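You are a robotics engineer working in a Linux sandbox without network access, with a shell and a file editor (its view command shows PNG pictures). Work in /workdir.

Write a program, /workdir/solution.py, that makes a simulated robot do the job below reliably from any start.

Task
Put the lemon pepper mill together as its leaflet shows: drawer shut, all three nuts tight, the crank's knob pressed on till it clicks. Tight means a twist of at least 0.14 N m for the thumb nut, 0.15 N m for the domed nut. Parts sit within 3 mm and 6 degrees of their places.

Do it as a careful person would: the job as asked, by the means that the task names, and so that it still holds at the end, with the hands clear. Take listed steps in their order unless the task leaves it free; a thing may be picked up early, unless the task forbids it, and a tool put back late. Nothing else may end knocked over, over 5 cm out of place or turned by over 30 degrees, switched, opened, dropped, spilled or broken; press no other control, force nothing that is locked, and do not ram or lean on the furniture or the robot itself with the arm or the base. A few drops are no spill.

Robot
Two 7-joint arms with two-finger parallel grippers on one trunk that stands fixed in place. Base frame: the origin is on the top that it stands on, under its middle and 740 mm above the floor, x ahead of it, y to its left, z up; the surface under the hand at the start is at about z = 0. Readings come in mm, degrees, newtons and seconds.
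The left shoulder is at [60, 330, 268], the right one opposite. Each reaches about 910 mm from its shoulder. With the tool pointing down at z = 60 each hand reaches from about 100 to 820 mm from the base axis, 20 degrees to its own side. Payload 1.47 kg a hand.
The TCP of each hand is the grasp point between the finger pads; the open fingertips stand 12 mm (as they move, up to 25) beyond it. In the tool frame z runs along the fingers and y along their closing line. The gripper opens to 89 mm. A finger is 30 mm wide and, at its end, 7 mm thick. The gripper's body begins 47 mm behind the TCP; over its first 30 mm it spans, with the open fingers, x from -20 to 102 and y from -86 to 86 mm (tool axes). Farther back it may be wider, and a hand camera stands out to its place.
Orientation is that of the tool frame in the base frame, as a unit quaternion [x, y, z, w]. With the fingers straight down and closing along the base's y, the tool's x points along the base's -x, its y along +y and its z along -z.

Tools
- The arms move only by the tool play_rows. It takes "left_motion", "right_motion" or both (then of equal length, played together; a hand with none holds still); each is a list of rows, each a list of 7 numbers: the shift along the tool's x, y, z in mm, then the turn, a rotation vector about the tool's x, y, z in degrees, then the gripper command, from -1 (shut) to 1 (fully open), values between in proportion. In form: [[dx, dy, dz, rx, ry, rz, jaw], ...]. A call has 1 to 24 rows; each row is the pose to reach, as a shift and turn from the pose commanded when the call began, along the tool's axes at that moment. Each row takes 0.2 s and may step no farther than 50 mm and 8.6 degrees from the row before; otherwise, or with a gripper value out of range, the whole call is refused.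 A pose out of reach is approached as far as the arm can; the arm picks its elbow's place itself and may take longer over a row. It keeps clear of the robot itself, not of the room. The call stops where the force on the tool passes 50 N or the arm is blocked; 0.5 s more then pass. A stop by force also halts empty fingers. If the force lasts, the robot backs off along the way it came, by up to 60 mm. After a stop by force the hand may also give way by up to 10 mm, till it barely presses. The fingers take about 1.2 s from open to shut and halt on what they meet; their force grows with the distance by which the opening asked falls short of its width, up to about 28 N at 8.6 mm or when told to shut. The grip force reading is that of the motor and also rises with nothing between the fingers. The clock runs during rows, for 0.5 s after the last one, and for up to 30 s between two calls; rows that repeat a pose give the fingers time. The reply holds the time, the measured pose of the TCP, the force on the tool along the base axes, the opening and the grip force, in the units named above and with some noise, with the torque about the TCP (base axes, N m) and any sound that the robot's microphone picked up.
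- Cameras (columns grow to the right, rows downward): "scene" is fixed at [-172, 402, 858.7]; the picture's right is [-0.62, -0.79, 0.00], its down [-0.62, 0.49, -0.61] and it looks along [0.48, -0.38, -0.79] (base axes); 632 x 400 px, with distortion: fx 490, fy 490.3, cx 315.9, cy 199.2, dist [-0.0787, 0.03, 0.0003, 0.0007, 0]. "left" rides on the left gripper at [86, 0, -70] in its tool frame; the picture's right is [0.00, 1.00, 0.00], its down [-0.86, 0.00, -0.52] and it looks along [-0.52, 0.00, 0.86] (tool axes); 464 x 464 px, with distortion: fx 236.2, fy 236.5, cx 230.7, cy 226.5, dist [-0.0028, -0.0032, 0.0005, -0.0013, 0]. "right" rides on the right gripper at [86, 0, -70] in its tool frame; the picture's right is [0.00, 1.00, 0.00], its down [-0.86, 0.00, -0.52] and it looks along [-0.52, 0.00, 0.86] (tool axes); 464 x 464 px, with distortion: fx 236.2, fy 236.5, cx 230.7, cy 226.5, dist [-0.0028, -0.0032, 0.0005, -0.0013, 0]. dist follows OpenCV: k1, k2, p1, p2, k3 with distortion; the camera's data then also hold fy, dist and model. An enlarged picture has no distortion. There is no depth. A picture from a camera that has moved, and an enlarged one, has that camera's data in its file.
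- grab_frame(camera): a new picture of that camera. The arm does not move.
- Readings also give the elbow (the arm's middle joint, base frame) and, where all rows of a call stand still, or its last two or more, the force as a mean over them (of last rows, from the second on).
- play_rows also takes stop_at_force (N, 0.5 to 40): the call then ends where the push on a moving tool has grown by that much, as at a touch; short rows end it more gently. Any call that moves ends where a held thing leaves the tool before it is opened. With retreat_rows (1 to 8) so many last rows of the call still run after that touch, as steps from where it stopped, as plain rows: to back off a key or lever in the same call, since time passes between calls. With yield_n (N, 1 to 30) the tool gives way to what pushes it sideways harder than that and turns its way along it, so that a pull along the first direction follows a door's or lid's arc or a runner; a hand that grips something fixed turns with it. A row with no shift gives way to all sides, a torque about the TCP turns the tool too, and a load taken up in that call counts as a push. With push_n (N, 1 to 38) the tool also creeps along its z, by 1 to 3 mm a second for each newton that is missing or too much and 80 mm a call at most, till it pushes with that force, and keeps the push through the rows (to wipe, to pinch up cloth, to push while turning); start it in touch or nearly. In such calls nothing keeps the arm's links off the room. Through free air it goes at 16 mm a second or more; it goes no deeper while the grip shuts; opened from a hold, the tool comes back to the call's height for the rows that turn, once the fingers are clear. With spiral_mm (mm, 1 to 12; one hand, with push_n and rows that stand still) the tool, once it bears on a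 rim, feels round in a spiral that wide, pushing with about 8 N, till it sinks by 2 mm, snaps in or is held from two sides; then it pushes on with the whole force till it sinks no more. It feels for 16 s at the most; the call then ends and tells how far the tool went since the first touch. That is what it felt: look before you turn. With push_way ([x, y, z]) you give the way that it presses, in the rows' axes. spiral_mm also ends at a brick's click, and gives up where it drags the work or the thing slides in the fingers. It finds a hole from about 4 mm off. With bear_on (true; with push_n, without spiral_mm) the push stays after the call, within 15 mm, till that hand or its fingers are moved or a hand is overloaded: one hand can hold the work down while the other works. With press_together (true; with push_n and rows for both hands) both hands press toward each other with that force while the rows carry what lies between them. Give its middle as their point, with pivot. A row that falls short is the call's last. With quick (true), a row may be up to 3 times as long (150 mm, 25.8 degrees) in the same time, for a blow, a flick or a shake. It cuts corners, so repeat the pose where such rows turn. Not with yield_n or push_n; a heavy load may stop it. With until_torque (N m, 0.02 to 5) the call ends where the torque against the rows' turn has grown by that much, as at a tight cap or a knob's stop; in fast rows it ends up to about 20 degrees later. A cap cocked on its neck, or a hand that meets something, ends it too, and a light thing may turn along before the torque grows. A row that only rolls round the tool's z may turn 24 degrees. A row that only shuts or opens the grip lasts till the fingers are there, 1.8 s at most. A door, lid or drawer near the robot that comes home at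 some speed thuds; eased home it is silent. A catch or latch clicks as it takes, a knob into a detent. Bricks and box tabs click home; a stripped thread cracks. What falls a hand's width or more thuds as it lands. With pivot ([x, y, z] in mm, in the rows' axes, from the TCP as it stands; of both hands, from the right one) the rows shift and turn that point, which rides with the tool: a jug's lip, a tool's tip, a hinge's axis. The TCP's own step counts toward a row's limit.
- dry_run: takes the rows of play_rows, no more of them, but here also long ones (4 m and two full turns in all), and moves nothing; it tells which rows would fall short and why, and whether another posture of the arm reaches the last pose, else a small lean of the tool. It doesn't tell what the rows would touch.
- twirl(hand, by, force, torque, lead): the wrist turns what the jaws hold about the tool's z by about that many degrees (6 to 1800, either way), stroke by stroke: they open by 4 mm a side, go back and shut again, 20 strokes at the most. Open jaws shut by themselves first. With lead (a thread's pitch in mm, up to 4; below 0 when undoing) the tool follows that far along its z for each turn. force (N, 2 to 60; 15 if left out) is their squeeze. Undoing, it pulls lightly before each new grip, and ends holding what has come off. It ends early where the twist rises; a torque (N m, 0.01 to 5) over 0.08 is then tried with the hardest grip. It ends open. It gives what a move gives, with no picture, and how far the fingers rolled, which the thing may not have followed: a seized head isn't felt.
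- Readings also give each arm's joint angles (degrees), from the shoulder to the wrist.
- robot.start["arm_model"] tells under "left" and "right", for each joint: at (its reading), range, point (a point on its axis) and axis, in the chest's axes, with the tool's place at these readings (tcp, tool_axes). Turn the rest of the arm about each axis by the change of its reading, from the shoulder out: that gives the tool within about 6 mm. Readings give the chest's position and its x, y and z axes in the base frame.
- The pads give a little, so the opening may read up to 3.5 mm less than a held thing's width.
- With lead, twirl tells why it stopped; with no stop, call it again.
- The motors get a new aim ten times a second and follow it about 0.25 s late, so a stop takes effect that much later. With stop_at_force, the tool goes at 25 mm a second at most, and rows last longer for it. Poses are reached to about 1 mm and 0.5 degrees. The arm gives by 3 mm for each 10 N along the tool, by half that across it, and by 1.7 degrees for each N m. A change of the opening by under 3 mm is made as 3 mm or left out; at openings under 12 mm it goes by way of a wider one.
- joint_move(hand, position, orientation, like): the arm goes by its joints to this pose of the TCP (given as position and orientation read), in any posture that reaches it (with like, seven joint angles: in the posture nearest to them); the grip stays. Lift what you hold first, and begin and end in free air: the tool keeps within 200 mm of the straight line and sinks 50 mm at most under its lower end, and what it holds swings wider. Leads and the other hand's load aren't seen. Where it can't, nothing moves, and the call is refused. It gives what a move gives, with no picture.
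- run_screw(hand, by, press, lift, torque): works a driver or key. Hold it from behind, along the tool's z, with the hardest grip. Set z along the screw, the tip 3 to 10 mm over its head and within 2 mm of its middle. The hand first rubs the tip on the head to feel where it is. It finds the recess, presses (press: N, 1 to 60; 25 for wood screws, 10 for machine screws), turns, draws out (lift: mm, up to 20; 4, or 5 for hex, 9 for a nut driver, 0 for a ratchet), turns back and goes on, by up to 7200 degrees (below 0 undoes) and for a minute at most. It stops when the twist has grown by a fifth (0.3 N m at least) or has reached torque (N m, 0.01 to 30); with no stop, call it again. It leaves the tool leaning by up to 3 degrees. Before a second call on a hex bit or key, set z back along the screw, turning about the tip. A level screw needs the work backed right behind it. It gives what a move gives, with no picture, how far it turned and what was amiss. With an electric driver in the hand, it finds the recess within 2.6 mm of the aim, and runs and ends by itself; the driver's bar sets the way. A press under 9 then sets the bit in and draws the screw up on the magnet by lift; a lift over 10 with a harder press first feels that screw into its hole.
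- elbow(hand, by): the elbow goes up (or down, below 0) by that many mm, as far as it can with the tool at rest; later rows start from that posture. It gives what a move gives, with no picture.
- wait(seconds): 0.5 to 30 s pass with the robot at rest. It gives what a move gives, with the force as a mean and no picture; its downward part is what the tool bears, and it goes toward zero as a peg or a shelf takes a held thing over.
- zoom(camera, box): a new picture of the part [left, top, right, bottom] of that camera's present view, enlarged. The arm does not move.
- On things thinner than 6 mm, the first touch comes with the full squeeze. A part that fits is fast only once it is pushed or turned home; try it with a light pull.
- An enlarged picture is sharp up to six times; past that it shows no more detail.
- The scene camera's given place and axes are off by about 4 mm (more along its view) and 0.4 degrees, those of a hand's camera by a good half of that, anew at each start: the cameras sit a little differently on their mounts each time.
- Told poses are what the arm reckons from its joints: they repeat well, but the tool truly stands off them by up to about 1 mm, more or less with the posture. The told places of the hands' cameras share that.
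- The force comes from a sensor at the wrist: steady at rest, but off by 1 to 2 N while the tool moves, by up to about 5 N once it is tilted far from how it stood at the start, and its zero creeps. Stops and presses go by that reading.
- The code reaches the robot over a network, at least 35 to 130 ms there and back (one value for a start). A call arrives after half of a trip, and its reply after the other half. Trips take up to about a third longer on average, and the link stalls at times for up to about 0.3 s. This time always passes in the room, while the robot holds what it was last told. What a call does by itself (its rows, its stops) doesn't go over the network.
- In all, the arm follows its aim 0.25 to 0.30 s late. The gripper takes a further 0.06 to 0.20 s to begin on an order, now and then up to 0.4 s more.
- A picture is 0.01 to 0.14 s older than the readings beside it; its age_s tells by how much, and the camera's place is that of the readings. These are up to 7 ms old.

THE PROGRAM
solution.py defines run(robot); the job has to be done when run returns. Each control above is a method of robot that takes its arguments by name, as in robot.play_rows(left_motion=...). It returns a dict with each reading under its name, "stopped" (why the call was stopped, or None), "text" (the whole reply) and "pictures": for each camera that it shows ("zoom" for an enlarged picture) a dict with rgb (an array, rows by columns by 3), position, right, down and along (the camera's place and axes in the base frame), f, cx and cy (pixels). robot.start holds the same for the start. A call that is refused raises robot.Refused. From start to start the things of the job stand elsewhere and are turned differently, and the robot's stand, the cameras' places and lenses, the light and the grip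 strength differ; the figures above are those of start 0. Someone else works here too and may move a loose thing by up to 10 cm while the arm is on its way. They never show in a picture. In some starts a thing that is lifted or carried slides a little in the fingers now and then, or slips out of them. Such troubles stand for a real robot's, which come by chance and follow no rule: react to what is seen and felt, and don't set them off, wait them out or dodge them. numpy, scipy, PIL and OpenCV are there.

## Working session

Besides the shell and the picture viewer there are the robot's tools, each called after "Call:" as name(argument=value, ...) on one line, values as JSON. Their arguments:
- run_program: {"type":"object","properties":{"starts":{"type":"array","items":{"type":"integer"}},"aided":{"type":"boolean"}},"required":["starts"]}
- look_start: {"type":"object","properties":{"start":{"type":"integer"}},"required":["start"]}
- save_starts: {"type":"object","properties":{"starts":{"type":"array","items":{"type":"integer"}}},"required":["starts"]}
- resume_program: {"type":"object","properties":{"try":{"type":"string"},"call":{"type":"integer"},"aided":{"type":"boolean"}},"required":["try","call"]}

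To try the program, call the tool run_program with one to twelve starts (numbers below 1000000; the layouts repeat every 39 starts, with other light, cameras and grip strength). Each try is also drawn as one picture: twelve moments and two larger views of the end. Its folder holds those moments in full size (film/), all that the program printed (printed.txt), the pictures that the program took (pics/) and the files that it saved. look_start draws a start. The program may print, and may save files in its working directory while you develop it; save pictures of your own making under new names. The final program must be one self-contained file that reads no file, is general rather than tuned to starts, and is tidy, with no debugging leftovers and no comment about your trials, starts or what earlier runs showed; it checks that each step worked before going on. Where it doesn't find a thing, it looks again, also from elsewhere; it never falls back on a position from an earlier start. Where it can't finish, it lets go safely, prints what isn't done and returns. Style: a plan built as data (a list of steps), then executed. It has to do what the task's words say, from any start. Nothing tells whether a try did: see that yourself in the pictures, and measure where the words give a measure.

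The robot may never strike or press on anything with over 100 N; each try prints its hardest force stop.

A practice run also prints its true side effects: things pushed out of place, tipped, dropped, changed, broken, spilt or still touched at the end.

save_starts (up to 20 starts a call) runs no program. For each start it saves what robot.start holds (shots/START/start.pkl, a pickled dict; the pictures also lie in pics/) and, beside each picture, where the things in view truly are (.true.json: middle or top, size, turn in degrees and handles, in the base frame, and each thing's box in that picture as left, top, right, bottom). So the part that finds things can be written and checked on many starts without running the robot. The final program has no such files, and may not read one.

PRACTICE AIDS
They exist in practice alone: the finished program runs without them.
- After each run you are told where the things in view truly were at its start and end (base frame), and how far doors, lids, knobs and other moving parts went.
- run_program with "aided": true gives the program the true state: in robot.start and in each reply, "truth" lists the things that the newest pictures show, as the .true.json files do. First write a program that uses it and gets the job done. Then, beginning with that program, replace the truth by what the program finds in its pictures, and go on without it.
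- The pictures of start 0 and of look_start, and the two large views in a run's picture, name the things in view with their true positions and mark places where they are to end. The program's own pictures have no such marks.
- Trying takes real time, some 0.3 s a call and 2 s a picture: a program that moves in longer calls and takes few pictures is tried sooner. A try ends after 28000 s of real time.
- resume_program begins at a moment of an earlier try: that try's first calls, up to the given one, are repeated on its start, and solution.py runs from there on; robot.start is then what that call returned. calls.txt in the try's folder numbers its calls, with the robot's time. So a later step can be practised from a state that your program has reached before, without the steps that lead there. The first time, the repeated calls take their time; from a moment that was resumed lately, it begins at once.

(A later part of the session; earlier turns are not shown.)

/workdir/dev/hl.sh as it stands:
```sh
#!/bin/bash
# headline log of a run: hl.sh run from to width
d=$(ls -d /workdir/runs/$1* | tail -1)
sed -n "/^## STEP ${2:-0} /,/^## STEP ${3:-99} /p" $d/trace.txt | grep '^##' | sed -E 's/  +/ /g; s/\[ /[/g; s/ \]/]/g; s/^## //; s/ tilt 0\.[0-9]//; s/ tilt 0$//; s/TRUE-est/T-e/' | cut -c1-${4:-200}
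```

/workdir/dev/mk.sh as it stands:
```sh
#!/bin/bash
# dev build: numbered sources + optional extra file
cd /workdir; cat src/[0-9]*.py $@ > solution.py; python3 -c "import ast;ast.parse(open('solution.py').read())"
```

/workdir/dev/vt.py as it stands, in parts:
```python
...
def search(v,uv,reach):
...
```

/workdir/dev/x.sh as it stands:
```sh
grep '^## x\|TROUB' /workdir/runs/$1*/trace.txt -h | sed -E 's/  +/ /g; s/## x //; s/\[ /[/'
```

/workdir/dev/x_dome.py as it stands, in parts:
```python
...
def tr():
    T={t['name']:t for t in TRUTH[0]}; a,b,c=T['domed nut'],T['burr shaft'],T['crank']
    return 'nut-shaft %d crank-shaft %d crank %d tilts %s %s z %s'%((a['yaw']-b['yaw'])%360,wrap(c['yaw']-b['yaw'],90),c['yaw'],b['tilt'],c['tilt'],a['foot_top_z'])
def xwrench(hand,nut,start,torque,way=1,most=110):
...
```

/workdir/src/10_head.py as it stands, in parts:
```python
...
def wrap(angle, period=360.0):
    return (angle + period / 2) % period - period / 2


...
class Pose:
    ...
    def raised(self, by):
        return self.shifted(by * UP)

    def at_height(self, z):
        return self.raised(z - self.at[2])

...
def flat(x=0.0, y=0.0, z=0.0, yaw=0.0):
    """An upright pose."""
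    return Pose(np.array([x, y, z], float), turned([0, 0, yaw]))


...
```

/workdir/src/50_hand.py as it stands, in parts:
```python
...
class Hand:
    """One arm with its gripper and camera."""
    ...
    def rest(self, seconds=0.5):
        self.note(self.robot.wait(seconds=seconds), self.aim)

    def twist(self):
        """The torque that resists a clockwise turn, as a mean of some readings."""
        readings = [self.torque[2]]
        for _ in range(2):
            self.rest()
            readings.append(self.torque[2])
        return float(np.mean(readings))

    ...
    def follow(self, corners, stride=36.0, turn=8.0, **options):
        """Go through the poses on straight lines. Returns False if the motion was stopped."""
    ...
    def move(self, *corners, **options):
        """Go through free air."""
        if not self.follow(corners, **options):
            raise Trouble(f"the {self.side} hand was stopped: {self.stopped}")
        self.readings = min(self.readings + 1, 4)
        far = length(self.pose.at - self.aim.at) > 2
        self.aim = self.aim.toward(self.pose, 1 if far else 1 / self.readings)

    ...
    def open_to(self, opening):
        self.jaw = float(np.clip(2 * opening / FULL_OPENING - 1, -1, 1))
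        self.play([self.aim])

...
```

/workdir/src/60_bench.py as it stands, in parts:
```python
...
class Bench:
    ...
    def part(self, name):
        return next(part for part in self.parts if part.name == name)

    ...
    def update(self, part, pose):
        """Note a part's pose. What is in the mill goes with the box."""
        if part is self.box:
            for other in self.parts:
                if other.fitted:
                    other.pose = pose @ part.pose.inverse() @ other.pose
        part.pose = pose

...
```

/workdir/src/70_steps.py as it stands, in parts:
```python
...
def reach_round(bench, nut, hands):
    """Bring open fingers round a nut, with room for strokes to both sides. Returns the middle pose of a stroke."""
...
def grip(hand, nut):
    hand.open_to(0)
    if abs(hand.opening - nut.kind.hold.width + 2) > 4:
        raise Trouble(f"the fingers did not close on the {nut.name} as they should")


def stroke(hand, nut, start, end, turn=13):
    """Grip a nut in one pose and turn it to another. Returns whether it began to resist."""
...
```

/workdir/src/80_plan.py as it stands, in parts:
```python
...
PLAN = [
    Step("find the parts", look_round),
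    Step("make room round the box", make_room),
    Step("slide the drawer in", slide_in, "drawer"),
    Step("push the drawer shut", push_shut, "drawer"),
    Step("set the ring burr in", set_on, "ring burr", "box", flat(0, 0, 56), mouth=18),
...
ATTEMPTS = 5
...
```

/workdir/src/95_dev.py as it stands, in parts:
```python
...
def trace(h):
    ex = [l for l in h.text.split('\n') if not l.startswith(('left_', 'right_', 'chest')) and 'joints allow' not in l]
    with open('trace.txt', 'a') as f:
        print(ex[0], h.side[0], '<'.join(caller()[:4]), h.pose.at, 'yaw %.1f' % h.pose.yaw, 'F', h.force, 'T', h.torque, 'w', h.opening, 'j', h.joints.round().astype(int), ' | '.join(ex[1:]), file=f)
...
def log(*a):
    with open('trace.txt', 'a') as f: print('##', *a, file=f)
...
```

```bash
cd /workdir; for r in 032_start37 032_start47; do python3 - $r <<'E'
import sys,re
L=open('/workdir/runs/%s/trace.txt'%sys.argv[1]).read().split('\n')
out=[]
for i,l in enumerate(L):
    if l.startswith('## STEP') and 'tighten' in l: out.append('\n'+l+'\n')
    if ('wrench' in l and l.startswith('t:')) or ('stroke' in l and 'torque' in l):
        m=re.search(r' [lr] (\S+) .*yaw (\S+) F .* T \[(.*?)\] w (\S+)',l)
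        out.append('%s %s %s w%s;'%(m[1].split('<')[0][:4]+('!' if 'torque' in l else ''),m[2],m[3].split()[2],m[4]))
print(' '.join(out)[:3500])
E
done
```

```text
## STEP 8 tighten the first thumb nut t: 490.3 cpu 18
 foll! 140.1 -0.03 w20.5; foll 167.9 0.01 w29.7; rest 167.8 0.01 w29.7; rest 167.8 0.01 w29.7; open 167.8 0.01 w22.1; foll 164.1 0.05 w22.1; foll 160.0 0.08 w22.1; foll 156.0 0.11 w22.1; foll 152.3 0.18 w22.1; rest 152.0 0.12 w22.1; rest 151.9 0.09 w22.1; foll 148.1 0.13 w22.1; rest 148.0 0.09 w22.1; rest 148.0 0.08 w22.1; foll 144.3 0.13 w22.1; rest 144.1 0.09 w22.1; rest 144.1 0.07 w22.1; foll 139.9 0.07 w22.1; foll 135.8 0.03 w21.6; foll 132.0 0.03 w21.2; foll 127.8 -0.07 w20.7; foll 123.9 0.14 w20.5; rest 123.9 0.08 w20.5; rest 123.8 0.08 w20.5; foll 120.3 0.21 w20.5; rest 120.0 0.13 w20.5; rest 120.0 0.1 w20.5; foll 116.5 0.27 w20.5; rest 116.2 0.16 w20.5; rest 116.1 0.09 w20.5; foll 112.4 0.35 w20.7; rest 112.2 0.14 w20.7; rest 112.0 0.12 w20.7; open 112.0 0.01 w29.7; 
## STEP 10 tighten the second thumb nut t: 703.2 cpu 19
 foll! 121.1 0.08 w21.6; foll 137.7 0.01 w29.9; rest 137.5 0.01 w29.9; rest 137.5 0.01 w29.9; open 137.5 0.02 w20.5; foll 133.3 0.07 w20.5; foll 129.6 0.09 w20.5; foll 125.4 0.14 w20.5; rest 125.3 0.07 w20.5; rest 125.3 0.06 w20.5; foll 121.4 0.14 w20.5; rest 121.3 0.08 w20.5; rest 121.3 0.06 w20.5; foll 117.7 0.18 w20.5; rest 117.5 0.1 w20.5; rest 117.4 0.09 w20.5; foll 113.9 0.22 w20.5; rest 113.7 0.12 w20.5; rest 113.6 0.1 w20.5; foll 109.7 0.26 w20.5; rest 109.4 0.1 w20.5; rest 109.4 0.04 w20.5; foll 105.8 0.37 w20.7; rest 105.5 0.2 w20.7; rest 105.4 0.11 w20.7; open 105.4 0.01 w29.7; 
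## STEP 15 tighten the domed nut t: 1001.3 cpu 22
 foll! 108.2 -0.06 w22.3; foll -132.4 -0.02 w31.5; rest -132.7 -0.01 w31.5; rest -132.7 -0.01 w31.5; open -132.6 0. w23.9; foll -136.6 0.07 w23.9; foll -140.8 0.03 w23.9; foll -144.6 0.04 w23.9; foll -148.4 0.05 w23.9; foll -152.6 0.07 w23.9; foll -156.5 0.06 w23.9; foll -160.4 0.07 w23.9; foll -164.4 0.06 w23.9; foll -168.3 0.16 w23.9; rest -168.3 0.15 w23.9; rest -168.3 0.15 w23.9; foll -172.2 0.24 w23.9; rest -172.3 0.23 w23.9; rest -172.3 0.22 w23.9; open -172.2 -0.02 w32.0; foll! -135.1 -0.04 w23.2; foll -132.7 -0.01 w32.4; rest -132.7 -0.01 w32.4; rest -132.7 -0.02 w32.4; open -132.7 -0.02 w23.7; foll -136.7 -0.05 w23.2; foll -140.6 0. w22.3; foll -144.9 0.03 w22.3; foll -148.8 0.02 w22.3; foll -152.6 0.02 w22.3; foll -156.5 0.02 w22.3; foll -160.4 0.03 w22.3; foll -164.5 0.03 w22.3; foll -168.8 0.07 w22.3; foll -172.5 0.08 w22.3; foll -176.6 0.07 w22.3; foll 179.3 0.1 w22.3; foll 175.5 0.12 w22.3; rest 175.4 0.06 w22.3; rest 175.3 0.04 w22.3; foll 171.5 0.08 w22.3; foll 167.5 0.09 w22.3; foll 163.2 0.05 w22.3; foll 159.5 0.05 w22.3; foll 155.2 0.04 w22.3; foll 151.5 0.04 w22.3; foll 147.4 0.04 w22.3; foll 143.5 0.04 w22.3; foll 139.7 0.17 w22.3; rest 139.6 0.11 w22.3; rest 139.5 0.05 w22.3; foll 135.6 0.16 w22.3; rest 135.5 0.09 w22.3; rest 135.3 0.06 w22.3; foll 131.7 0.18 w22.3; rest 131.6 0.11 w22.3; rest 131.5 0.08 w22.3; foll 127.7 0.17 w22.3; rest 127.5 0.12 w22.3; rest 127.5 0.09 w22.3; foll 123.8 0.16 w22.3; rest 123.7 0.09 w22.3; rest 123.5 0.07 w22.3; foll 119.3 0.06 w22.3; open 119.3 -0.02 w31.5; foll! -137.1 -0.02 w23.2; foll -132.5 -0.01 w32.4; rest -132.5 -0.01 w32.4; rest -132.5 -0.01 w32.4; open -132.5 -0.01 w23.7; foll -136.8 0. w23.7; foll -140.6 0. w23.2; foll -144.5 -0.01 w22.1; foll -148.3 0.09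 w22.1; foll -152.2 0.06 w22.1; foll -156.3 0.07 w22.1; foll -160.7 0.08 w22.1; foll -164.3 0.06 w22.1; foll -168.4 0.08 w22.1; foll -172.2 0.09 w22.1; foll -176.6 0.08 w22.1; foll 179.7 0.21 w22.1; rest 1

## STEP 8 tighten the first thumb nut t: 463.2 cpu 17
 foll! -57.0 -0.06 w22.0; foll 23.0 -0.02 w30.0; rest 22.8 -0.01 w30.0; rest 22.8 0. w30.0; open 22.8 -0.01 w21.5; foll 18.8 0.06 w21.5; foll 14.8 0.04 w21.5; foll 10.7 -0.01 w21.2; foll 6.3 -0.04 w20.8; foll 2.6 0.07 w20.5; foll -1.4 0.07 w20.5; foll -5.2 0.13 w20.5; rest -5.3 0.04 w20.5; rest -5.3 0.05 w20.5; foll -9.2 0.19 w20.5; rest -9.5 0.11 w20.5; rest -9.5 0.08 w20.5; foll -12.9 0.2 w20.5; rest -13.2 0.16 w20.5; rest -13.3 0.05 w20.5; foll -16.9 0.26 w20.5; rest -17.1 0.12 w20.5; rest -17.2 0.07 w20.5; foll -20.7 0.36 w20.8; rest -21.3 0.18 w20.8; rest -21.4 0.11 w20.8; open -21.4 -0.01 w29.5; 
## STEP 10 tighten the second thumb nut t: 678.4 cpu 19
 foll! 164.9 -0.07 w20.5; foll -112.3 -0.01 w29.5; rest -112.6 -0.01 w29.5; rest -112.6 -0.01 w29.5; open -112.6 0. w21.2; foll -116.2 0.08 w21.2; foll -120.3 0.12 w21.2; rest -120.4 0.06 w21.2; rest -120.4 0.05 w21.2; foll -124.3 0.16 w21.2; rest -124.5 0.07 w21.2; rest -124.5 0.08 w21.2; foll -128.0 0.22 w21.2; rest -128.2 0.07 w21.2; rest -128.2 0.04 w21.2; foll -132.0 0.15 w21.5; rest -132.1 0.08 w21.5; rest -132.2 0.08 w21.5; foll -136.0 0.13 w22.0; rest -136.2 0.13 w22.0; rest -136.2 0.03 w22.0; foll -140.2 0.17 w22.0; rest -140.3 0.11 w22.0; rest -140.3 0.06 w22.0; foll -144.3 0.13 w22.0; rest -144.4 0.04 w22.0; rest -144.5 0.05 w22.0; foll -148.2 0.1 w22.0; foll -152.3 0.07 w21.5; foll -156.3 -0.02 w21.2; foll -160.5 -0.07 w20.8; foll -164.4 0. w20.5; foll -168.0 0.22 w20.5; rest -168.2 0.08 w20.5; rest -168.3 0.08 w20.5; foll -171.7 0.27 w20.8; rest -172.0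 0.11 w20.8; rest -172.1 0.11 w20.8; foll -175.8 0.24 w20.8; rest -176.1 0.19 w20.8; rest -176.2 0.08 w20.8; foll -180.0 0.24 w21.2; rest 179.8 0.16 w21.2; rest 179.8 0.11 w21.2; foll 176.1 0.23 w21.5; rest 175.9 0.07 w21.5; rest 175.9 0.14 w21.5; foll 172.0 0.16 w22.0; rest 171.7 0.11 w22.0; rest 171.7 0.1 w22.0; foll 167.7 0.15 w22.0; rest 167.6 0.04 w22.0; rest 167.5 0.06 w22.0; foll 163.6 0.11 w22.0; rest 163.6 0.08 w22.0; rest 163.4 0.08 w22.0; foll 159.7 0.07 w22.0; foll 155.8 0.04 w21.5; foll 151.8 0. w21.2; foll 147.4 -0.06 w20.8; foll 143.9 0.12 w20.5; rest 143.6 0.08 w20.5; rest 143.6 0.01 w20.5; foll 140.0 0.36 w20.8; rest 139.8 0.19 w20.8; rest 139.6 0.09 w20.8; open 139.6 0. w29.5;
```

```bash
cd /workdir; cat > dev/x_thumb.py <<'E'

TRUTH=[None]; V=[0]
_note=Hand.note
def note(self,reply,aim=None):
    TRUTH[0]=reply.get('truth') or TRUTH[0]; _note(self,reply,aim)
Hand.note=note
def TT():
    return [t for t in TRUTH[0] if t['name']=='thumb nut' and t['centre'][2]>40][0],[t for t in TRUTH[0] if t['name']=='mill box'][0],[t for t in TRUTH[0] if t['name']=='copper hopper'][0]
def zz(a): return '%d/%d/%d'%(a['foot_top_z'][0],a['centre'][2],a['foot_top_z'][1])
def nn():
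    a,b,c=TT(); return (a['yaw']-b['yaw'])%360
S={}
def total():
    if not S: S.update(total=0,last=nn())
    S['total']+=wrap(S['last']-nn()); S['last']=nn(); return S['total']
def tr():
    a,b,c=TT()
    return 'tot %d box %d hop %d t %s z %s h %s'%(total(),b['yaw'],c['yaw'],c['tilt'],zz(a),zz(c))
def xwrench(hand,nut,start,way=1,most=110,stepd=6,down=3.5):
    hand.move(hand.aim.at_height(start.at[2])); hand.move(start); idle=hand.twist(); grip(hand,nut); start=start.raised(-down); hand.follow([start]); log('x grip',tr())
    for turn in np.arange(stepd,most,stepd):
        hand.follow([start@flat(yaw=way*turn)],turn=stepd/2+.1)
        a=hand.torque[2]-idle; hand.rest(1.0); b=hand.torque[2]-idle
        log('x',turn,'%.2f %.2f'%(a,b),hand.opening,'%.0f'%hand.force[2],'%d'%total(),TT()[1]['yaw'], 'crack'*('crack' in hand.text))
    hand.follow([hand.aim.raised(down)]); hand.open_to(nut.kind.hold.width+8); hand.rest(); hand.aim=hand.pose
    log('x open',tr())
def xtighten(bench,step):
    nut, seat = bench.part(step.part), bench.part(step.base).pose @ step.seat
    middle = reach_round(bench, nut, [hand for hand in bench.hands if hand is not bench.helper])
    hand = bench.hand
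    log('x start',tr())
    def mid(): return middle.raised(-min(6,total()/360))
    for _ in range(20):
        if total()>2090: break
        by=min(130,2100-total()); m=mid(); hand.move(m@flat(yaw=wrap(m.yaw-hand.aim.yaw)))
        stroke(hand,nut,m@flat(yaw=-65),m@flat(0,0,by/360,by-65)); total()
    log('x total',total())
    if V[0]>=3:
        hand.move(mid())
        for tq in (0.15,0.2,0.3) if V[0]==3 else (0.25,0.25):
            hand.note(bench.robot.twirl(hand=hand.side,by=360,torque=tq,lead=1)); log('x twirl',tq,tr(),[l for l in hand.text.split('\n') if not l.startswith(('left_','right_','chest'))])
        hand.jaw=-.3; hand.aim=hand.pose; hand.move(mid())
    for k in range(2 if V[0]!=2 else 0): xwrench(hand,nut,mid()@flat(yaw=-65),1,125)
    for k in range(4):
        m=mid(); hand.move(m@flat(yaw=wrap(m.yaw-hand.aim.yaw))); hand.move(m@flat(yaw=-65),turn=23); grip(hand,nut); T=[]; hand.follow([hand.aim.raised(-3.5)]); m=m.raised(-3.5)
        for turn in (-22,22,65): hand.follow([m@flat(yaw=turn)],turn=8); T.append(hand.torque[2])
        hand.follow([hand.aim.raised(3.5)]); hand.open_to(32); log('x force',np.array(T),tr())
    xwrench(hand,nut,mid()@flat(yaw=-65),1,60)
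    xwrench(hand,nut,mid()@flat(yaw=65),-1,125)
_run=run
def run(robot):
    global STOP_AT,ATTEMPTS,tr
    import os
    for v in range(1,9):
        try: os.mkdir('/workdir/dev/claim/%d'%v); break
        except FileExistsError: pass
    log('x variant',v); V[0]=v
    PLAN[:]=[PLAN[0],replace(PLAN[6],mouth=16),PLAN[7],replace(PLAN[8],action=xtighten),PLAN[16]]; ATTEMPTS=3
    STOP_AT=len(PLAN)-1
    _run(robot)
E
rm -rf dev/claim; mkdir dev/claim; dev/mk.sh dev/x_thumb.py
```

```text
(no output)
```

Call:
run_program(starts=[37,115,154,232], aided=true)

```text
start 37: the program ran to its end; ended at 679 s after 485 calls; force stops 0; side effects: none; picture: runs/045_start37/film.png
truly, at the start (base frame, mm): mill box middle [289.0, 43.0, 44.0], turned -92.0 degrees; mill drawer middle [85.0, 182.0, 20.0], turned 53.0 degrees; ring burr middle [371.0, 348.0, 14.0], turned -160.0 degrees; burr shaft middle [289.0, 277.0, 46.0], turned 37.0 degrees; copper hopper middle [378.0, 224.0, 18.0], turned 83.0 degrees; setting collar middle [151.0, -14.0, 7.0], turned 61.0 degrees; crank middle [145.0, -102.0, 12.0], turned -15.0 degrees; thumb nut middle [253.0, -143.0, 8.0], turned 49.0 degrees; thumb nut middle [245.0, -75.0, 8.0], turned 145.0 degrees; domed nut middle [375.0, -27.0, 10.0], turned 98.0 degrees; crank knob middle [421.0, -78.0, 17.0], turned -57.0 degrees; leaflet middle [565.0, 43.0, 133.0], turned -90.0 degrees; juice glass middle [300.0, -360.0, 31.0], turned -90.0 degrees
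truly, at the end (base frame, mm): mill box middle [348.0, -12.0, 44.0], turned -175.0 degrees; mill drawer middle [85.0, 182.0, 20.0], turned 53.0 degrees; ring burr middle [371.0, 348.0, 14.0], turned -160.0 degrees; burr shaft middle [289.0, 277.0, 46.0], turned 37.0 degrees; copper hopper middle [349.0, -12.0, 92.0], turned 5.0 degrees; setting collar middle [151.0, -14.0, 7.0], turned 61.0 degrees; crank middle [145.0, -102.0, 12.0], turned -15.0 degrees; thumb nut middle [286.0, -18.0, 86.0], turned -16.0 degrees; thumb nut middle [245.0, -75.0, 8.0], turned 145.0 degrees; domed nut middle [380.0, -76.0, 10.0], turned 164.0 degrees; crank knob middle [421.0, -78.0, 17.0], turned -57.0 degrees; leaflet middle [565.0, 43.0, 133.0], turned -90.0 degrees; juice glass middle [300.0, -360.0, 31.0], turned -90.0 degrees

start 115: the program ran to its end; ended at 479 s after 304 calls; force stops 0; side effects: none; picture: runs/045_start115/film.png
truly, at the start (base frame, mm): mill box middle [289.0, 43.0, 44.0], turned -92.0 degrees; mill drawer middle [85.0, 182.0, 20.0], turned 53.0 degrees; ring burr middle [371.0, 349.0, 14.0], turned -160.0 degrees; burr shaft middle [289.0, 277.0, 46.0], turned 37.0 degrees; copper hopper middle [378.0, 224.0, 18.0], turned 83.0 degrees; setting collar middle [151.0, -14.0, 7.0], turned 61.0 degrees; crank middle [145.0, -102.0, 12.0], turned -15.0 degrees; thumb nut middle [253.0, -143.0, 8.0], turned 49.0 degrees; thumb nut middle [245.0, -75.0, 8.0], turned 145.0 degrees; domed nut middle [375.0, -27.0, 10.0], turned 98.0 degrees; crank knob middle [421.0, -78.0, 17.0], turned -57.0 degrees; leaflet middle [565.0, 43.0, 133.0], turned -90.0 degrees; juice glass middle [300.0, -360.0, 31.0], turned -90.0 degrees
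truly, at the end (base frame, mm): mill box middle [288.0, 42.0, 44.0], turned -94.0 degrees; mill drawer middle [85.0, 182.0, 20.0], turned 53.0 degrees; ring burr middle [371.0, 349.0, 14.0], turned -160.0 degrees; burr shaft middle [289.0, 277.0, 46.0], turned 37.0 degrees; copper hopper middle [289.0, 43.0, 92.0], turned 85.0 degrees; setting collar middle [151.0, -14.0, 7.0], turned 61.0 degrees; crank middle [145.0, -102.0, 12.0], turned -15.0 degrees; thumb nut middle [253.0, -143.0, 8.0], turned 49.0 degrees; thumb nut middle [284.0, -19.0, 86.0], turned -69.0 degrees; domed nut middle [375.0, -27.0, 10.0], turned 98.0 degrees; crank knob middle [421.0, -78.0, 17.0], turned -57.0 degrees; leaflet middle [565.0, 43.0, 133.0], turned -90.0 degrees; juice glass middle [300.0, -360.0, 31.0], turned -90.0 degrees; large cone middle [210.0, -410.0, 28.0], turned -90.0 degrees
Trying to tighten the first thumb nut: the right arm fell short of its pose.
Trying to tighten the first thumb nut: the right arm fell short of its pose.
Trying to tighten the first thumb nut: the right arm fell short of its pose.
Not done: tighten the first thumb nut; free the crank.
Trying to take the hands away: the right arm fell short of its pose.
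Trying to take the hands away: the right arm fell short of its pose.
Trying to take the hands away: the right arm fell short of its pose.

start 154: the program ran to its end; ended at 560 s after 381 calls; force stops 0; side effects: none; picture: runs/045_start154/film.png
truly, at the start (base frame, mm): mill box middle [289.0, 43.0, 44.0], turned -92.0 degrees; mill drawer middle [85.0, 182.0, 20.0], turned 53.0 degrees; ring burr middle [371.0, 349.0, 14.0], turned -160.0 degrees; burr shaft middle [289.0, 277.0, 46.0], turned 37.0 degrees; copper hopper middle [378.0, 224.0, 18.0], turned 83.0 degrees; setting collar middle [151.0, -14.0, 7.0], turned 61.0 degrees; crank middle [145.0, -102.0, 12.0], turned -15.0 degrees; thumb nut middle [253.0, -143.0, 8.0], turned 49.0 degrees; thumb nut middle [245.0, -75.0, 8.0], turned 145.0 degrees; domed nut middle [375.0, -27.0, 10.0], turned 98.0 degrees; crank knob middle [421.0, -78.0, 17.0], turned -57.0 degrees; leaflet middle [565.0, 43.0, 133.0], turned -90.0 degrees; juice glass middle [300.0, -360.0, 31.0], turned -90.0 degrees
truly, at the end (base frame, mm): mill box middle [295.0, 40.0, 44.0], turned -96.0 degrees; mill drawer middle [85.0, 182.0, 20.0], turned 53.0 degrees; ring burr middle [371.0, 349.0, 14.0], turned -160.0 degrees; burr shaft middle [289.0, 277.0, 46.0], turned 37.0 degrees; copper hopper middle [295.0, 41.0, 92.0], turned 83.0 degrees; setting collar middle [151.0, -14.0, 7.0], turned 61.0 degrees; crank middle [145.0, -102.0, 12.0], turned -15.0 degrees; thumb nut middle [253.0, -143.0, 8.0], turned 49.0 degrees; thumb nut middle [289.0, -22.0, 86.0], turned -31.0 degrees; domed nut middle [375.0, -27.0, 10.0], turned 98.0 degrees; crank knob middle [421.0, -78.0, 17.0], turned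 -57.0 degrees; leaflet middle [565.0, 43.0, 133.0], turned -90.0 degrees; juice glass middle [300.0, -360.0, 31.0], turned -90.0 degrees; large cone middle [210.0, -410.0, 28.0], turned -90.0 degrees

start 232: the program ran to its end; ended at 458 s after 285 calls; force stops 0; side effects: none; picture: runs/045_start232/film.png
truly, at the start (base frame, mm): mill box middle [289.0, 43.0, 44.0], turned -92.0 degrees; mill drawer middle [85.0, 182.0, 20.0], turned 53.0 degrees; ring burr middle [371.0, 348.0, 14.0], turned -160.0 degrees; burr shaft middle [289.0, 277.0, 46.0], turned 37.0 degrees; copper hopper middle [378.0, 224.0, 18.0], turned 83.0 degrees; setting collar middle [151.0, -14.0, 7.0], turned 61.0 degrees; crank middle [145.0, -102.0, 12.0], turned -15.0 degrees; thumb nut middle [253.0, -143.0, 8.0], turned 49.0 degrees; thumb nut middle [245.0, -75.0, 8.0], turned 145.0 degrees; domed nut middle [375.0, -27.0, 10.0], turned 98.0 degrees; crank knob middle [421.0, -78.0, 17.0], turned -57.0 degrees; leaflet middle [565.0, 43.0, 133.0], turned -90.0 degrees; juice glass middle [300.0, -360.0, 31.0], turned -90.0 degrees
truly, at the end (base frame, mm): mill box middle [285.0, 49.0, 44.0], turned -91.0 degrees; mill drawer middle [85.0, 182.0, 20.0], turned 53.0 degrees; ring burr middle [371.0, 348.0, 14.0], turned -160.0 degrees; burr shaft middle [289.0, 277.0, 46.0], turned 37.0 degrees; copper hopper middle [375.0, -226.0, 18.0], turned -80.0 degrees; setting collar middle [151.0, -14.0, 7.0], turned 61.0 degrees; crank middle [145.0, -102.0, 12.0], turned -15.0 degrees; thumb nut middle [253.0, -143.0, 8.0], turned 49.0 degrees; thumb nut middle [245.0, -75.0, 8.0], turned 145.0 degrees; domed nut middle [375.0, -27.0, 10.0],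 turned 98.0 degrees; crank knob middle [421.0, -78.0, 17.0], turned -57.0 degrees
Trying to set the hopper on: the hopper is not where it was.
Trying to set the hopper on: the hopper does not go onto its seat.
Trying to set the hopper on: the hopper does not go onto its seat.
Not done: set the hopper on; set the first thumb nut on; tighten the first thumb nut; free the crank.
```

```bash
cd /workdir; for s in 37 154 115; do echo; echo == $s; bash dev/x.sh 045_start$s | cut -c1-330 | tr '\n' '|' | cut -c1-4200; done; echo; dev/hl.sh 045_start232 1 9 150 | grep -v ^find | head -40
```

```text
== 37
variant 1|start tot 0 box -92 hop 88 t 0 z 84/92/100 h 74/92/110|total 2100.0|grip tot 2105 box -92 hop 88 t 0 z 78/86/94 h 74/92/110|6 0.02 0.02 20.5 8 2111 -92.0 |12 0.01 0.03 20.5 8 2117 -92.0 |18 0.02 0.01 20.5 8 2123 -92.0 |24 0.02 0.01 20.5 8 2129 -92.0 |30 0.02 0.03 20.5 8 2135 -92.0 |36 0.02 0.03 20.5 8 2141 -92.0 |42 0.02 0.02 20.5 6 2148 -92.0 |48 0.03 0.02 20.5 6 2154 -92.0 |54 0.04 0.03 20.5 6 2160 -92.0 |60 0.06 0.04 20.5 6 2166 -92.0 |66 0.11 0.04 20.5 6 2172 -92.0 |72 0.19 0.07 20.5 6 2178 -92.0 |78 0.18 0.10 20.5 6 2183 -92.0 |84 0.35 0.13 20.7 6 2187 -92.0 |90 0.22 0.16 21.2 4 2188 -92.0 |96 0.24 0.16 21.6 4 2188 -92.0 |102 0.18 0.09 22.1 4 2189 -92.0 |108 0.12 -0.06 22.1 2 2189 -92.0 |114 0.05 -0.01 21.6 4 2189 -92.0 |120 -0.00 -0.10 21.2 4 2189 -92.0 |open tot 2188 box -92 hop 88 t 0 z 78/86/94 h 74/92/110|grip tot 2188 box -92 hop 88 t 0 z 78/86/94 h 74/92/110|6 0.22 0.14 21.6 8 2188 -92.0 |12 0.18 0.11 22.1 6 2189 -92.0 |18 0.14 0.05 22.1 5 2189 -92.0 |24 0.04 0.04 21.6 6 2189 -92.0 |30 0.00 -0.05 21.2 3 2189 -92.0 |36 0.13 0.07 20.5 4 2189 -92.0 |42 0.31 0.18 20.7 3 2190 -92.0 |48 0.31 0.11 21.2 2 2191 -92.0 |54 0.23 0.14 21.6 2 2191 -92.0 |60 0.20 0.13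 22.1 3 2191 -92.0 |66 0.07 0.03 22.1 0 2192 -92.0 |72 0.10 -0.01 21.6 0 2192 -92.0 |78 0.02 -0.06 21.2 0 2192 -92.0 |84 0.12 0.05 20.5 1 2192 -92.0 |90 0.40 0.11 20.7 0 2192 -92.0 |96 0.29 0.21 21.2 0 2193 -92.0 |102 0.26 0.00 21.6 0 2193 -92.0 |108 0.12 0.11 22.1 1 2192 -93.0 |114 0.14 -0.01 22.1 0 2192 -93.0 |120 0.08 -0.08 21.6 1 2193 -93.0 |open tot 2193 box -93 hop 87 t 0 z 78/86/94 h 74/92/110|force [0.18 0.14 -0.2 ] tot 2193 box -94 hop 86 t 0 z 78/86/94 h 74/92/110|force [0.16 0.16 0.2 ] tot 2194 box -130 hop 50 t 0 z 78/86/94 h 74/92/110|force [0.33 0.24 0.34] tot 2195 box -173 hop 7 t 0 z 78/86/94 h 74/92/110|force [0.33 0.33 0.38] tot 2197 box -174 hop 6 t 0 z 78/86/94 h 74/92/110|grip tot 2197 box -174 hop 6 t 0 z 78/86/94 h 74/92/110|6 0.26 0.16 21.6 8 2197 -174.0 |12 0.19 0.13 22.1 9 2197 -174.0 |18 0.13 0.10 22.1 6 2197 -174.0 |24 0.08 0.01 21.6 4 2197 -174.0 |30 0.00 -0.09 21.2 6 2197 -174.0 |36 0.10 0.01 20.5 4 2197 -174.0 |42 0.35 0.17 20.7 3 2197 -174.0 |48 0.26 0.16 21.2 4 2198 -174.0 |54 0.23 0.21 21.6 3 2198 -174.0 |open tot 2198 box -174 hop 5 t 0 z 78/86/94 h 74/92/110|grip tot 2198 box -174 hop 5 t 0 z 78/86/94 h 74/92/110|6 -0.31 -0.14 20.7 8 2197 -174.0 |12 -0.24 -0.14 21.2 6 2197 -174.0 |18 -0.20 -0.06 21.6 6 2196 -174.0 |24 -0.12 -0.04 22.1 5 2196 -174.0 |30 -0.11 0.06 22.1 3 2196 -174.0 |36 -0.07 0.05 21.6 4 2196 -174.0 |42 0.02 0.14 21.2 4 2196 -174.0 |48 -0.13 -0.12 20.5 4 2196 -174.0 |54 -0.32 -0.10 20.7 4 2195 -174.0 |60 -0.27 -0.12 21.6 3 2194 -174.0 |66 -0.23 -0.08 21.6 3 2194 -174.0 |72 -0.12 -0.07 22.1 4 2194 -174.0 |78 -0.14 -0.03 22.1 3 2193 -174.0 |84 -0.06 -0.01 21.6 3 2193 -174.0 |90 0.01 0.09 21.2 1 2193 -174.0 |96 -0.20 0.01 20.5 1 2193 -174.0 |102 -0.30 -0.02 20.5 2 2190 -174.0 |108 -0.27 -0.12 20.5 1 2184 -174.0 |114 -0.19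 -0.04 20.5 0 2178 -174.0 |120 -0.12 -0.01 20.5 0 2172 -174.0 |open tot 2170 box -175 hop 5 t 0 z 78/86/94 h 74/92/110|

== 154
variant 2|start tot 0 box -92 hop 87 t 0 z 84/92/100 h 74/92/110|total 2105.0|force [0.02 0.09 0.15] tot 2190 box -93 hop 86 t 0 z 78/86/94 h 74/92/110|force [0.04 0.12 0.08] tot 2192 box -94 hop 86 t 0 z 78/86/94 h 74/92/110|force [0.12 0.14 0.19] tot 2193 box -94 hop 85 t 0 z 78/86/94 h 74/92/110|force [0.16 0.16 0.22] tot 2194 box -98 hop 81 t 0 z 78/86/94 h 74/92/110|grip tot 2193 box -98 hop 82 t 0 z 78/86/94 h 74/92/110|6 0.13 0.08 22.0 7 2193 -98.0 |12 0.07 0.03 21.6 6 2193 -98.0 |18 0.00 -0.02 21.2 7 2193 -98.0 |24 0.16 0.15 20.4 5 2193 -98.0 |30 0.37 0.20 20.8 4 2194 -98.0 |36 0.26 0.15 21.6 3 2194 -98.0 |42 0.21 0.16 21.6 2 2194 -98.0 |48 0.17 0.09 22.0 4 2194 -98.0 |54 0.10 0.08 22.0 2 2194 -98.0 |open tot 2195 box -97 hop 83 t 0 z 78/86/94 h 74/92/110|grip tot 2195 box -97 hop 83 t 0 z 78/86/94 h 74/92/110|6 0.03 0.05 21.2 7 2195 -97.0 |12 0.08 0.10 20.8 4 2195 -97.0 |18 -0.29 -0.11 20.4 5 2194 -97.0 |24 -0.25 -0.16 21.2 4 2193 -97.0 |30 -0.25 -0.15 21.6 5 2193 -97.0 |36 -0.16 -0.10 22.0 3 2193 -97.0 |42 -0.13 -0.02 22.0 3 2192 -97.0 |48 -0.04 -0.05 21.6 3 2192 -97.0 |54 0.00 0.11 21.2 3 2192 -97.0 |60 -0.03 0.13 20.4 3 2192 -97.0 |66 -0.30 -0.08 20.4 4 2192 -97.0 |72 -0.28 -0.07 20.8 4 2185 -97.0 |78 -0.18 -0.01 20.8 4 2179 -97.0 |84 -0.10 -0.04 20.4 4 2173 -97.0 |90 -0.06 -0.02 20.4 4 2167 -97.0 |96 -0.05 -0.02 20.4 4 2161 -97.0 |102 -0.04 -0.03 20.4 4 2155 -97.0 |108 -0.02 -0.02 20.4 4 2149 -97.0 |114 -0.02 -0.01 20.4 4 2143 -97.0 |120 -0.02 -0.02 20.4 5 2137 -97.0 |open tot 2137 box -96 hop 83 t 0 z 78/86/94 h 74/92/110|

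== 115
variant 3|start tot 0 box -92 hop 87 t 0 z 84/92/100 h 74/92/110|total 2105.0|twirl 0.15 tot 2188 box -93 hop 87 t 0 z 78/86/94 h 74/92/110 ['t: 409.2', 'fingers rolled: 85.0', 'strokes: 3', 'stopped: the twist at the wrist rose to the torque asked for']|twirl 0.2 tot 2189 box -93 hop 87 t 0 z 78/86/94 h 74/92/110 ['t: 421.1', 'fingers rolled: 1.0', 'strokes: 2', 'stopped: the twist at the wrist rose to the torque asked for']|twirl 0.3 tot 2192 box -94 hop 85 t 0 z 78/86/94 h 74/92/110 ['t: 459.4', 'fingers rolled: 274.0', 'strokes: 5', 'stopped: the twist at the wrist rose to the torque asked for']|## TROUBLE tighten the first thumb nut the right arm fell short of its pose|## TROUBLE tighten the first thumb nut the right arm fell short of its pose|## TROUBLE tighten the first thumb nut the right arm fell short of its pose|## TROUBLE take the hands away the right arm fell short of its pose|## TROUBLE take the hands away the right arm fell short of its pose|## TROUBLE take the hands away the right arm fell short of its pose|

STEP 1 set the hopper on t: 160.4 cpu 11
take hopper right (0, 0) lean 0 cost 1.5
fit hopper [383.71 213.57 0.] yaw 85.9 q 0.14 n 176 moved [5.87 -11.63 0.] 2.8 T-e [32.29 -32.57 0.] dyaw 0.1
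TROUBLE set the hopper on the hopper is not where it was
fit box [288.7 41.68 0.] yaw -92.5 q 0.94 n 136 moved [0.32 -0.21 0.] 0.0 T-e [0.3 1.32 0.] dyaw 0.5
take hopper left (0, 0) lean 0 cost 11.6
fit hopper [416.15 180.89 0.] yaw 85.8 q 0.89 n 176 moved [1.67 1.77 0.] 0.3 T-e [-0.15 0.11 0.] dyaw 0.2
fit hopper [416.37 180.73 0.] yaw 85.8 q 0.84 n 173 moved [0.22 -0.16 0.] 0.0 T-e [-0.37 0.27 0.] dyaw 0.2
fit box [289.39 42.39 0.] yaw -92.0 q 0.96 n 121 moved [0.69 0.71 0.] 0.5 T-e [-0.39 0.61 0.] dyaw -0.0
fit hopper [288.39 41.83 134.3] yaw -92.9 q 0.69 n 173 moved [0.33 0.32 0.] -0.5 T-e [-0.39 0.17 0.7] dyaw 3.9
height 13.7004748119991 True
fit hopper [289.7 42.37 87.7] yaw -91.9 q 0.66 n 174 moved [0.02 -0.01 0.] 0.1 T-e [0.3 -0.37 0.3] dyaw 3.9
height 6.906469893741743 True
SLID [-2.31 0.02 0.2] [0. 5.07 2.08]
fit hopper [290.62 44.57 80.91] yaw -96.1 tilt 5.7 q 0.63 n 161 moved [-0.9 -1.19 0.01] -2.2 T-e [0.38 1.43 -7.91] dyaw 6.1 tilt 6
height 7.017375338257722 True
fit hopper [291.49 46.27 81.03] yaw -96.0 tilt 5.8 q 0.61 n 169 moved [-0.06 -0.07 0.01] -0.3 T-e [0.51 1.73 -8.03] dyaw 7.0 tilt 6
TROUBLE set the hopper on the hopper does not go onto its seat
fit hopper [374.83 -209.65 0.] yaw -64.6 q 0.67 n 176 moved [-0.17 0.35 0.] 0.2 T-e [0.17 -0.35 0.] dyaw 6.6
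take hopper left (0, 0) lean 0 cost 1.3
fit hopper [375.02 -209.83 0.] yaw -65.8 q 0.72 n 176 moved [0.19 -0.18 0.] -1.2 T-e [-0.02 -0.17 0.] dyaw 7.8
fit hopper [374.84 -209.86 0.] yaw -64.7 q 0.64 n 176 moved [-0.18 -0.03 0.] 1.2 T-e [0.16 -0.14 0.] dyaw 6.7
fit box [285.92 48.75 0.] yaw -90.8 q 0.87 n 71 moved [-3.46 6.36 0.] 1.1 T-e [0.08 0.25 0.] dyaw -0.2
fit hopper [289.41 42.28 134.8] yaw -91.6 q 0.67 n 176 moved [0.19 0.13 -0.] 0.4 T-e [-0.41 0.72 0.2] dyaw 6.6
height 13.99971501539217 True
fit hopper [286.11 48.55 88.] yaw -92.0 q 0.66 n 176 moved [0.04 0.04 -0.] -1.2 T-e [-0.11 0.45 0.] dyaw 7.0
height 7.199258749900693 True
SLID [1.72 -0.09 0.1] [0. -6.09 -1.22]
fit hopper [288.95 51.02 81.36] yaw -89.4 tilt 6.0 q 0.66 n 166 moved [0.09 2.63 0.16] 1.2 T-e [0.05 -2.02 -7.36] dyaw 9.4 tilt 6
height 7.256315711414473 True
fit hopper [291.97 49.22 81.27] yaw -88.7 tilt 6.0 q 0.68 n 170 moved [-0.04 0.1 0.01] 1.1 T-e [0.03 -2.22 -7.27] dyaw 8.7 tilt 6
TROUBLE set the hopper on the hopper does not go onto its seat
fit hopper [374.71 -226.14 0.] yaw -86.6 q 0.68 n 176 moved [-0.29 -1.14 0.] 2.0 T-e [0.29 0.14 0.] dyaw 6.6
```

```bash
cd /workdir; for r in 033 034 035; do echo == $r; bash dev/x.sh ${r}_start37 | sed -E 's/nut-shaft/n/; s/crank-shaft/cs/; s/ z \[.*//; s/ crank.*//; s/[0-9.]+ \[[^]]*\]//' | cut -c1-40 | tr '\n' '|' | cut -c1-2600; echo; done
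```

```text
== 033
stroke n 8 cs 0|stroke n 334 cs 0|stroke n 203 cs 0|stroke n 67 cs 0|stroke n 294 cs 0|stroke n 160 cs 0|stroke n 30 cs 0|stroke n 260 cs 0|stroke n 130 cs 0|stroke n 1 cs 0|stroke n 231 cs 0|stroke n 102 cs 0|stroke n 338 cs 0|stroke n 205 cs 1|stroke n 72 cs 1|stroke n 295 cs 1|stroke n 160 cs 1|stroke n 100 cs 1|grip n 100 cs 1|4 -0.01 -0.01  n 100 cs 1|8 0.03 0.01  n 101 cs 2|12 0.03 0.01  n 96 cs 2|16 0.07 0.04  n 94 cs 3|20 0.16 0.16  n 91 cs 3|24 0.24 0.23  n 88 cs 2|grip n 91 cs 1|4 0.13 0.12  n 89 cs 1|8 0.09 0.07  n 90 cs 2|12 0.03 0.02  n 90 cs 1|16 0.04 0.02  n 93 cs 2|20 0.15 0.15  n 90 cs 2|24 0.24 0.25  n 88 cs 2|grip n 90 cs 0|4 0.13 0.11  n 88 cs 0|8 0.09 0.10  n 88 cs 0|12 0.03 0.02  n 90 cs 1|16 0.05 0.04  n 92 cs 1|20 0.15 0.16  n 89 cs 2|24 0.26 0.25  n 87 cs 1|grip n 89 cs -1|4 0.11 0.09  n 88 cs 0|8 0.08 0.08  n 88 cs 1|12 0.02 0.01  n 89 cs 0|16 0.03 0.02  n 90 cs 0|20 0.14 0.15  n 88 cs 1|24 0.25 0.23  n 87 cs 1|28 0.05 0.04  n 83 cs 3|32 0.06 0.04  n 79 cs 3|36 0.07 0.04  n 76 cs 4|40 0.08 0.04  n 72 cs 4|44 0.07 0.04  n 68 cs 4|48 0.07 0.04  n 65 cs 5|52 0.07 0.05  n 61 cs 5|56 0.09 0.05  n 57 cs 4|60 0.07 0.05  n 54 cs 6|64 0.12 0.11  n 50 cs 5|68 0.24 0.23  n 46 cs 4|72 0.38 0.37  n 44 cs 2|grip n 47 cs 2|4 0.10 0.09  n 45 cs 2|8 0.09 0.09  n 44 cs 1|12 0.01 0.00  n 46 cs 1|16 0.04 0.02  n 47 cs 2|20 0.16 0.14  n 45 cs 2|24 0.29 0.24  n 44 cs 2|28 0.04 0.02  n 38 cs 4|32 0.05 0.02  n 34 cs 3|36 0.09 0.05  n 32 cs 5|40 0.10 0.05  n 28 cs 5|44 0.04 0.04  n 26 cs 6|48 0.09 0.06  n 22 cs 6|52 0.10 0.07  n 19 cs 7|56 0.11 0.08  n 15 cs 7|60 0.08 0.06  n 11 cs 7|64 0.10 0.09  n 7 cs 7|68 0.26 0.23  n 3 cs 5|72 0.36 0.35  n 0 cs 4|grip n 2 cs 3|4 0.10 0.08  n 2 cs 3|8 0.06 0.07  n 2 cs 3|12 0.01 0.02  n 2 cs 3|16 0.01 0.01  n 3 cs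 3|20 0.14 0.10  n 2 cs 4|24 0.26 0.26  n 0 cs 3|28 0.07 0.03  n 356 cs 4|32 0.04 0.02  n 353 cs 5|36 0.04 0.02  n 349 cs 5|40 0.12 0.05  n 346 cs 6|44 0.19 0.12  n 344 cs 8|48 0.19 0.12  n 340 cs 8|52 0.17 0.13  n 337 cs 8|56 0.18 0.13  n 333 cs 8|60 0.21 0.09  n 329 cs 8|64 0.07 0.05  n 323 cs 7|68 0.25 0.22  n 320 cs 7|72 0.37 0.34  n 317 cs 5|76 0.34 0.33  n 315 cs 4|80 0.31 0.31  n 316 cs 4|84 0.27 0.27  n 316 cs 4|88 0.22 0.21  n 315 cs 3|92 0.18 0.18  n 316 cs 3|96 0.13 0.12  n 315 cs 3|100 0.07 0.06  n 315 cs 2|104 0.01 0.00  n 316 cs 3|108 0.01 0.02  n 317 cs 3|grip n 317 cs 2|4 0.11 0.08  n 317 cs 3|8 0.07 0.07  n 317 cs 3|12 0.02 0.02  n 318 cs 4|16 0.02 0.01  n 319 cs 4|20 0.21 0.19  n 318 cs 5|24 0.31 0.28  n 316 cs 4|28 0.45 0.44  n 314 cs 3|back n 321 cs 5|grip n 321 cs 5|4 -0.03 0.01  n 324 

== 034
grip yaw 131|4 -0.01 0.02  yaw 131|8 0.07 0.04  yaw 131|12 -0.20 0.00  yaw 131|16 -0.24 -0.15  yaw 134|20 -0.14 -0.05  yaw 138|24 -0.16 -0.02  yaw 142|28 -0.09 -0.08  yaw 146|32 -0.07 0.00  yaw 150|36 -0.05 -0.03  yaw 154|40 -0.03 -0.01  yaw 158|44 -0.03 -0.01  yaw 162|48 -0.03 -0.03  yaw 166|52 -0.04 -0.01  yaw 170|56 -0.01 -0.03  yaw 174|60 -0.03 0.00  yaw 178|64 -0.01 0.00  yaw -178|68 -0.02 -0.01  yaw -174|grip yaw -170|4 0.01 0.00  yaw -174|8 0.00 0.00  yaw -178|12 0.02 0.00  yaw 178|16 0.00 0.00  yaw 174|20 0.02 0.01  yaw 170|24 0.04 0.02  yaw 166|28 0.04 0.03  yaw 162|32 0.05 0.02  yaw 158|36 0.06 0.03  yaw 154|40 0.08 0.05  yaw 150|44 0.13 0.03  yaw 146|48 0.13 0.07  yaw 142|52 0.21 0.09  yaw 139|56 0.26 0.17  yaw 136|60 0.32 0.16  yaw 132|64 0.35 0.23  yaw 129|stroke n 20 cs 0|stroke n 336 cs 0|stroke n 214 cs 0|stroke n 78 cs 0|stroke n 304 cs 0|stroke n 174 cs 0|stroke n 44 cs 0|stroke n 275 cs 0|stroke n 145 cs 0|stroke n 16 cs 0|stroke n 246 cs 0|stroke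 n 123 cs 0|stroke n 348 cs 1|stroke n 214 cs 2|stroke n 81 cs 3|stroke n 304 cs 2|stroke n 173 cs 5|stroke n 40 cs 6|stroke n 13 cs 6|grip n 13 cs 6|4 0.00 0.00  n 13 cs 7|8 0.09 0.07  n 13 cs 7|12 0.04 0.00  n 13 cs 7|16 0.00 0.01  n 13 cs 7|20 0.00 -0.01  n 13 cs 7|24 0.16 0.03  n 9 cs 6|28 0.07 0.07  n 6 cs 7|32 0.06 0.04  n 2 cs 7|36 0.08 0.06  n 358 cs 7|40 0.06 0.04  n 354 cs 7|44 0.07 0.05  n 350 cs 7|48 0.07 0.04  n 346 cs 7|52 0.20 0.16  n 345 cs 8|56 0.20 0.15  n 341 cs 9|60 0.20 0.13  n 338 cs 8|64 0.21 0.14  n 334 cs 8|68 0.24 0.15  n 331 cs 9|72 0.07 0.05  n 323 cs 7|76 0.09 0.07  n 319 cs 7|80 0.08 0.07  n 316 cs 7|84 0.08 0.06  n 311 cs 7|88 0.09 0.07  n 308 cs 7|92 0.09 0.06  n 304 cs 7|96 0.09 0.06  n 299 cs 7|100 0.09 0.07  n 296 cs 7|104 0.14 0.08  n 292 cs 8|108 0.27 0.19  n 292 cs 10|grip n 292 cs 10|4 0.05 0.04  n 292 cs 9|8 -0.01 -0.01  n 292 cs 10|12 0.00 0.00  n 293 cs 11|16 0.12 0.13  n 292 cs 10|20 0.26 0.18  n 291 cs 11|24 0.11 0.06  n 282 cs 7|28 0.11 0.08  n 278 cs 7|32 0.12 0.05  n 274 cs 7|36 0.12 0.08  n 270 cs 7|40 0.07 0.04  n 266 cs 7|44 0.12 0.08  n 263 cs 8|48 0.13 0.08  n 258 cs 7|52 0.13 0.07  n 255 cs 8|56 0.13 0.08  n 251 cs 8|60 0.12 0.09  n 246 cs 7|64 0.14 0.09  n 242 cs 7|68 0.13 0.07  n 239 cs 7|72 0.12 0.07  n 235 cs 7|76 0.24 0.23  n 232 cs 7|80 0.40 0.39  n 232 cs 7|past n 239 cs 14|grip n 239 cs 14|4 0.00 -0.01  n 239 cs 14|8 0.00 0.00  n 239 cs 14|12 0.01 0.01  n 239 cs 14|16 0.01 0.00  n 239 cs 14|20 0.00 0.00  n 239 cs 14|24 0.01 0.01  n 238 cs 13|28 0.00 0.00  n 239 cs 14|32 0.00 0.00  n 238 cs 13|36 -0.26 -0.26  n 234 cs 8|40 -0.22 -0.21

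== 035
choices 14|stroke n 297 cs -12|stroke n 167 cs -12|stroke n 37 cs -12|stroke n 266 cs -12|stroke n 136 cs -12|stroke n 6 cs -12|stroke n 243 cs -12|stroke n 108 cs -12|stroke n 332 cs -12|stroke n 198 cs -12|stroke n 62 cs -12|stroke n 288 cs -12|stroke n 152 cs -12|stroke n 17 cs -12|stroke n 243 cs -12|stroke n 108 cs -12|stroke n 76 cs -19|grip n 76 cs -19|4 0.13 0.12  n 75 cs -19|8 0.06 0.05  n 75 cs -19|12 0.03 0.01  n 75 cs -19|16 -0.05 -0.06  n 76 cs -19|20 0.13 0.12  n 75 cs -19|24 0.18 0.15  n 73 cs -18|28 0.19 0.15  n 69 cs -18|32 0.20 0.20  n 67 cs -16|36 0.18 0.16  n 67 cs -12|40 0.15 0.15  n 67 cs -8|44 0.12 0.10  n 67 cs -4|48 0.10 0.09  n 67 cs 0|52 0.14 0.13  n 67 cs 4|56 0.18 0.17  n 67 cs 8|60 0.16 0.12  n 67 cs 12|64 0.19 0.18  n 67 cs 16|68 0.17 0.15  n 67 cs 20|72 0.14 0.15  n 67 cs 24|76 0.12 0.11  n 67 cs 28|80 0.10 0.09  n 67 cs 32|84 0.15 0.09  n 67 cs 36|88 0.19 0.17  n 67 cs 40|92 0.20 0.18  n 67 cs 44|96 0.17 0.13  n 67 cs -42|100 0.16 0.14  n 67 cs -38|104 0.13 0.12  n 67 cs -34|108 0.12 0.10  n 67 cs -30|grip n 67 cs -30|4 0.10 0.09  n 67 cs -27|8 0.08 0.08  n 67 cs -27|12 0.04 0.03  n 67 cs -27|16 -0.05 -0.06  n 67 cs -27|20 0.11 0.12  n 67 cs -27|24 0.15 0.13  n 67 cs -23|28 0.19 0.20  n 67 cs -20|32 0.20 0.20  n 67 cs -16|36 0.17 0.14  n 67 cs -12|40 0.15 0.10  n 67 cs -8|44 0.13 0.08  n 67 cs -4|48 0.10 0.08  n 67 cs 0|52 0.13 0.13  n 67 cs 4|56 0.18 0.14  n 67 cs 8|60 0.18 0.17  n 67 cs 12|64 0.19 0.13  n 67 cs 16|68 0.17 0.14  n 67 cs 20|72 0.14 0.10  n 67 cs 24|76 0.11 0.10  n 67 cs 28|80 0.11 0.10  n 68 cs 33|84 0.16 0.15  n 67 cs 36|88 0.20 0.19  n 67 cs 40|92 0.20 0.17  n 67 cs 44|96 0.18 0.11  n 67 cs -42|100 0.15 0.15  n 67 cs -38|104 0.13 0.12  n 67 cs -34|108 0.10 0.07  n 67 cs -30|grip n 67 cs -30|4 -0.13 -0.13  n 67 cs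 -30|8 -0.10 -0.08  n 67 cs -30|12 -0.04 -0.03  n 67 cs -30|16 0.01 0.01  n 67 cs -30|20 -0.01 -0.00  n 67 cs -30|24 -0.18 -0.15  n 67 cs -32|28 -0.17 -0.16  n 67 cs -36|32 -0.15 -0.14  n 67 cs -40|36 -0.10 -0.10  n 67 cs -44|40 -0.10 -0.07  n 67 cs 42|44 -0.12 -0.09  n 67 cs 38|48 -0.17 -0.16  n 67 cs 34|52 -0.20 -0.18  n 69 cs 32|56 -0.19 -0.14  n 71 cs 30|60 -0.18 -0.13  n 75 cs 30|64 -0.15 -0.13  n 79 cs 30|68 -0.12 -0.10  n 83 cs 30|
```

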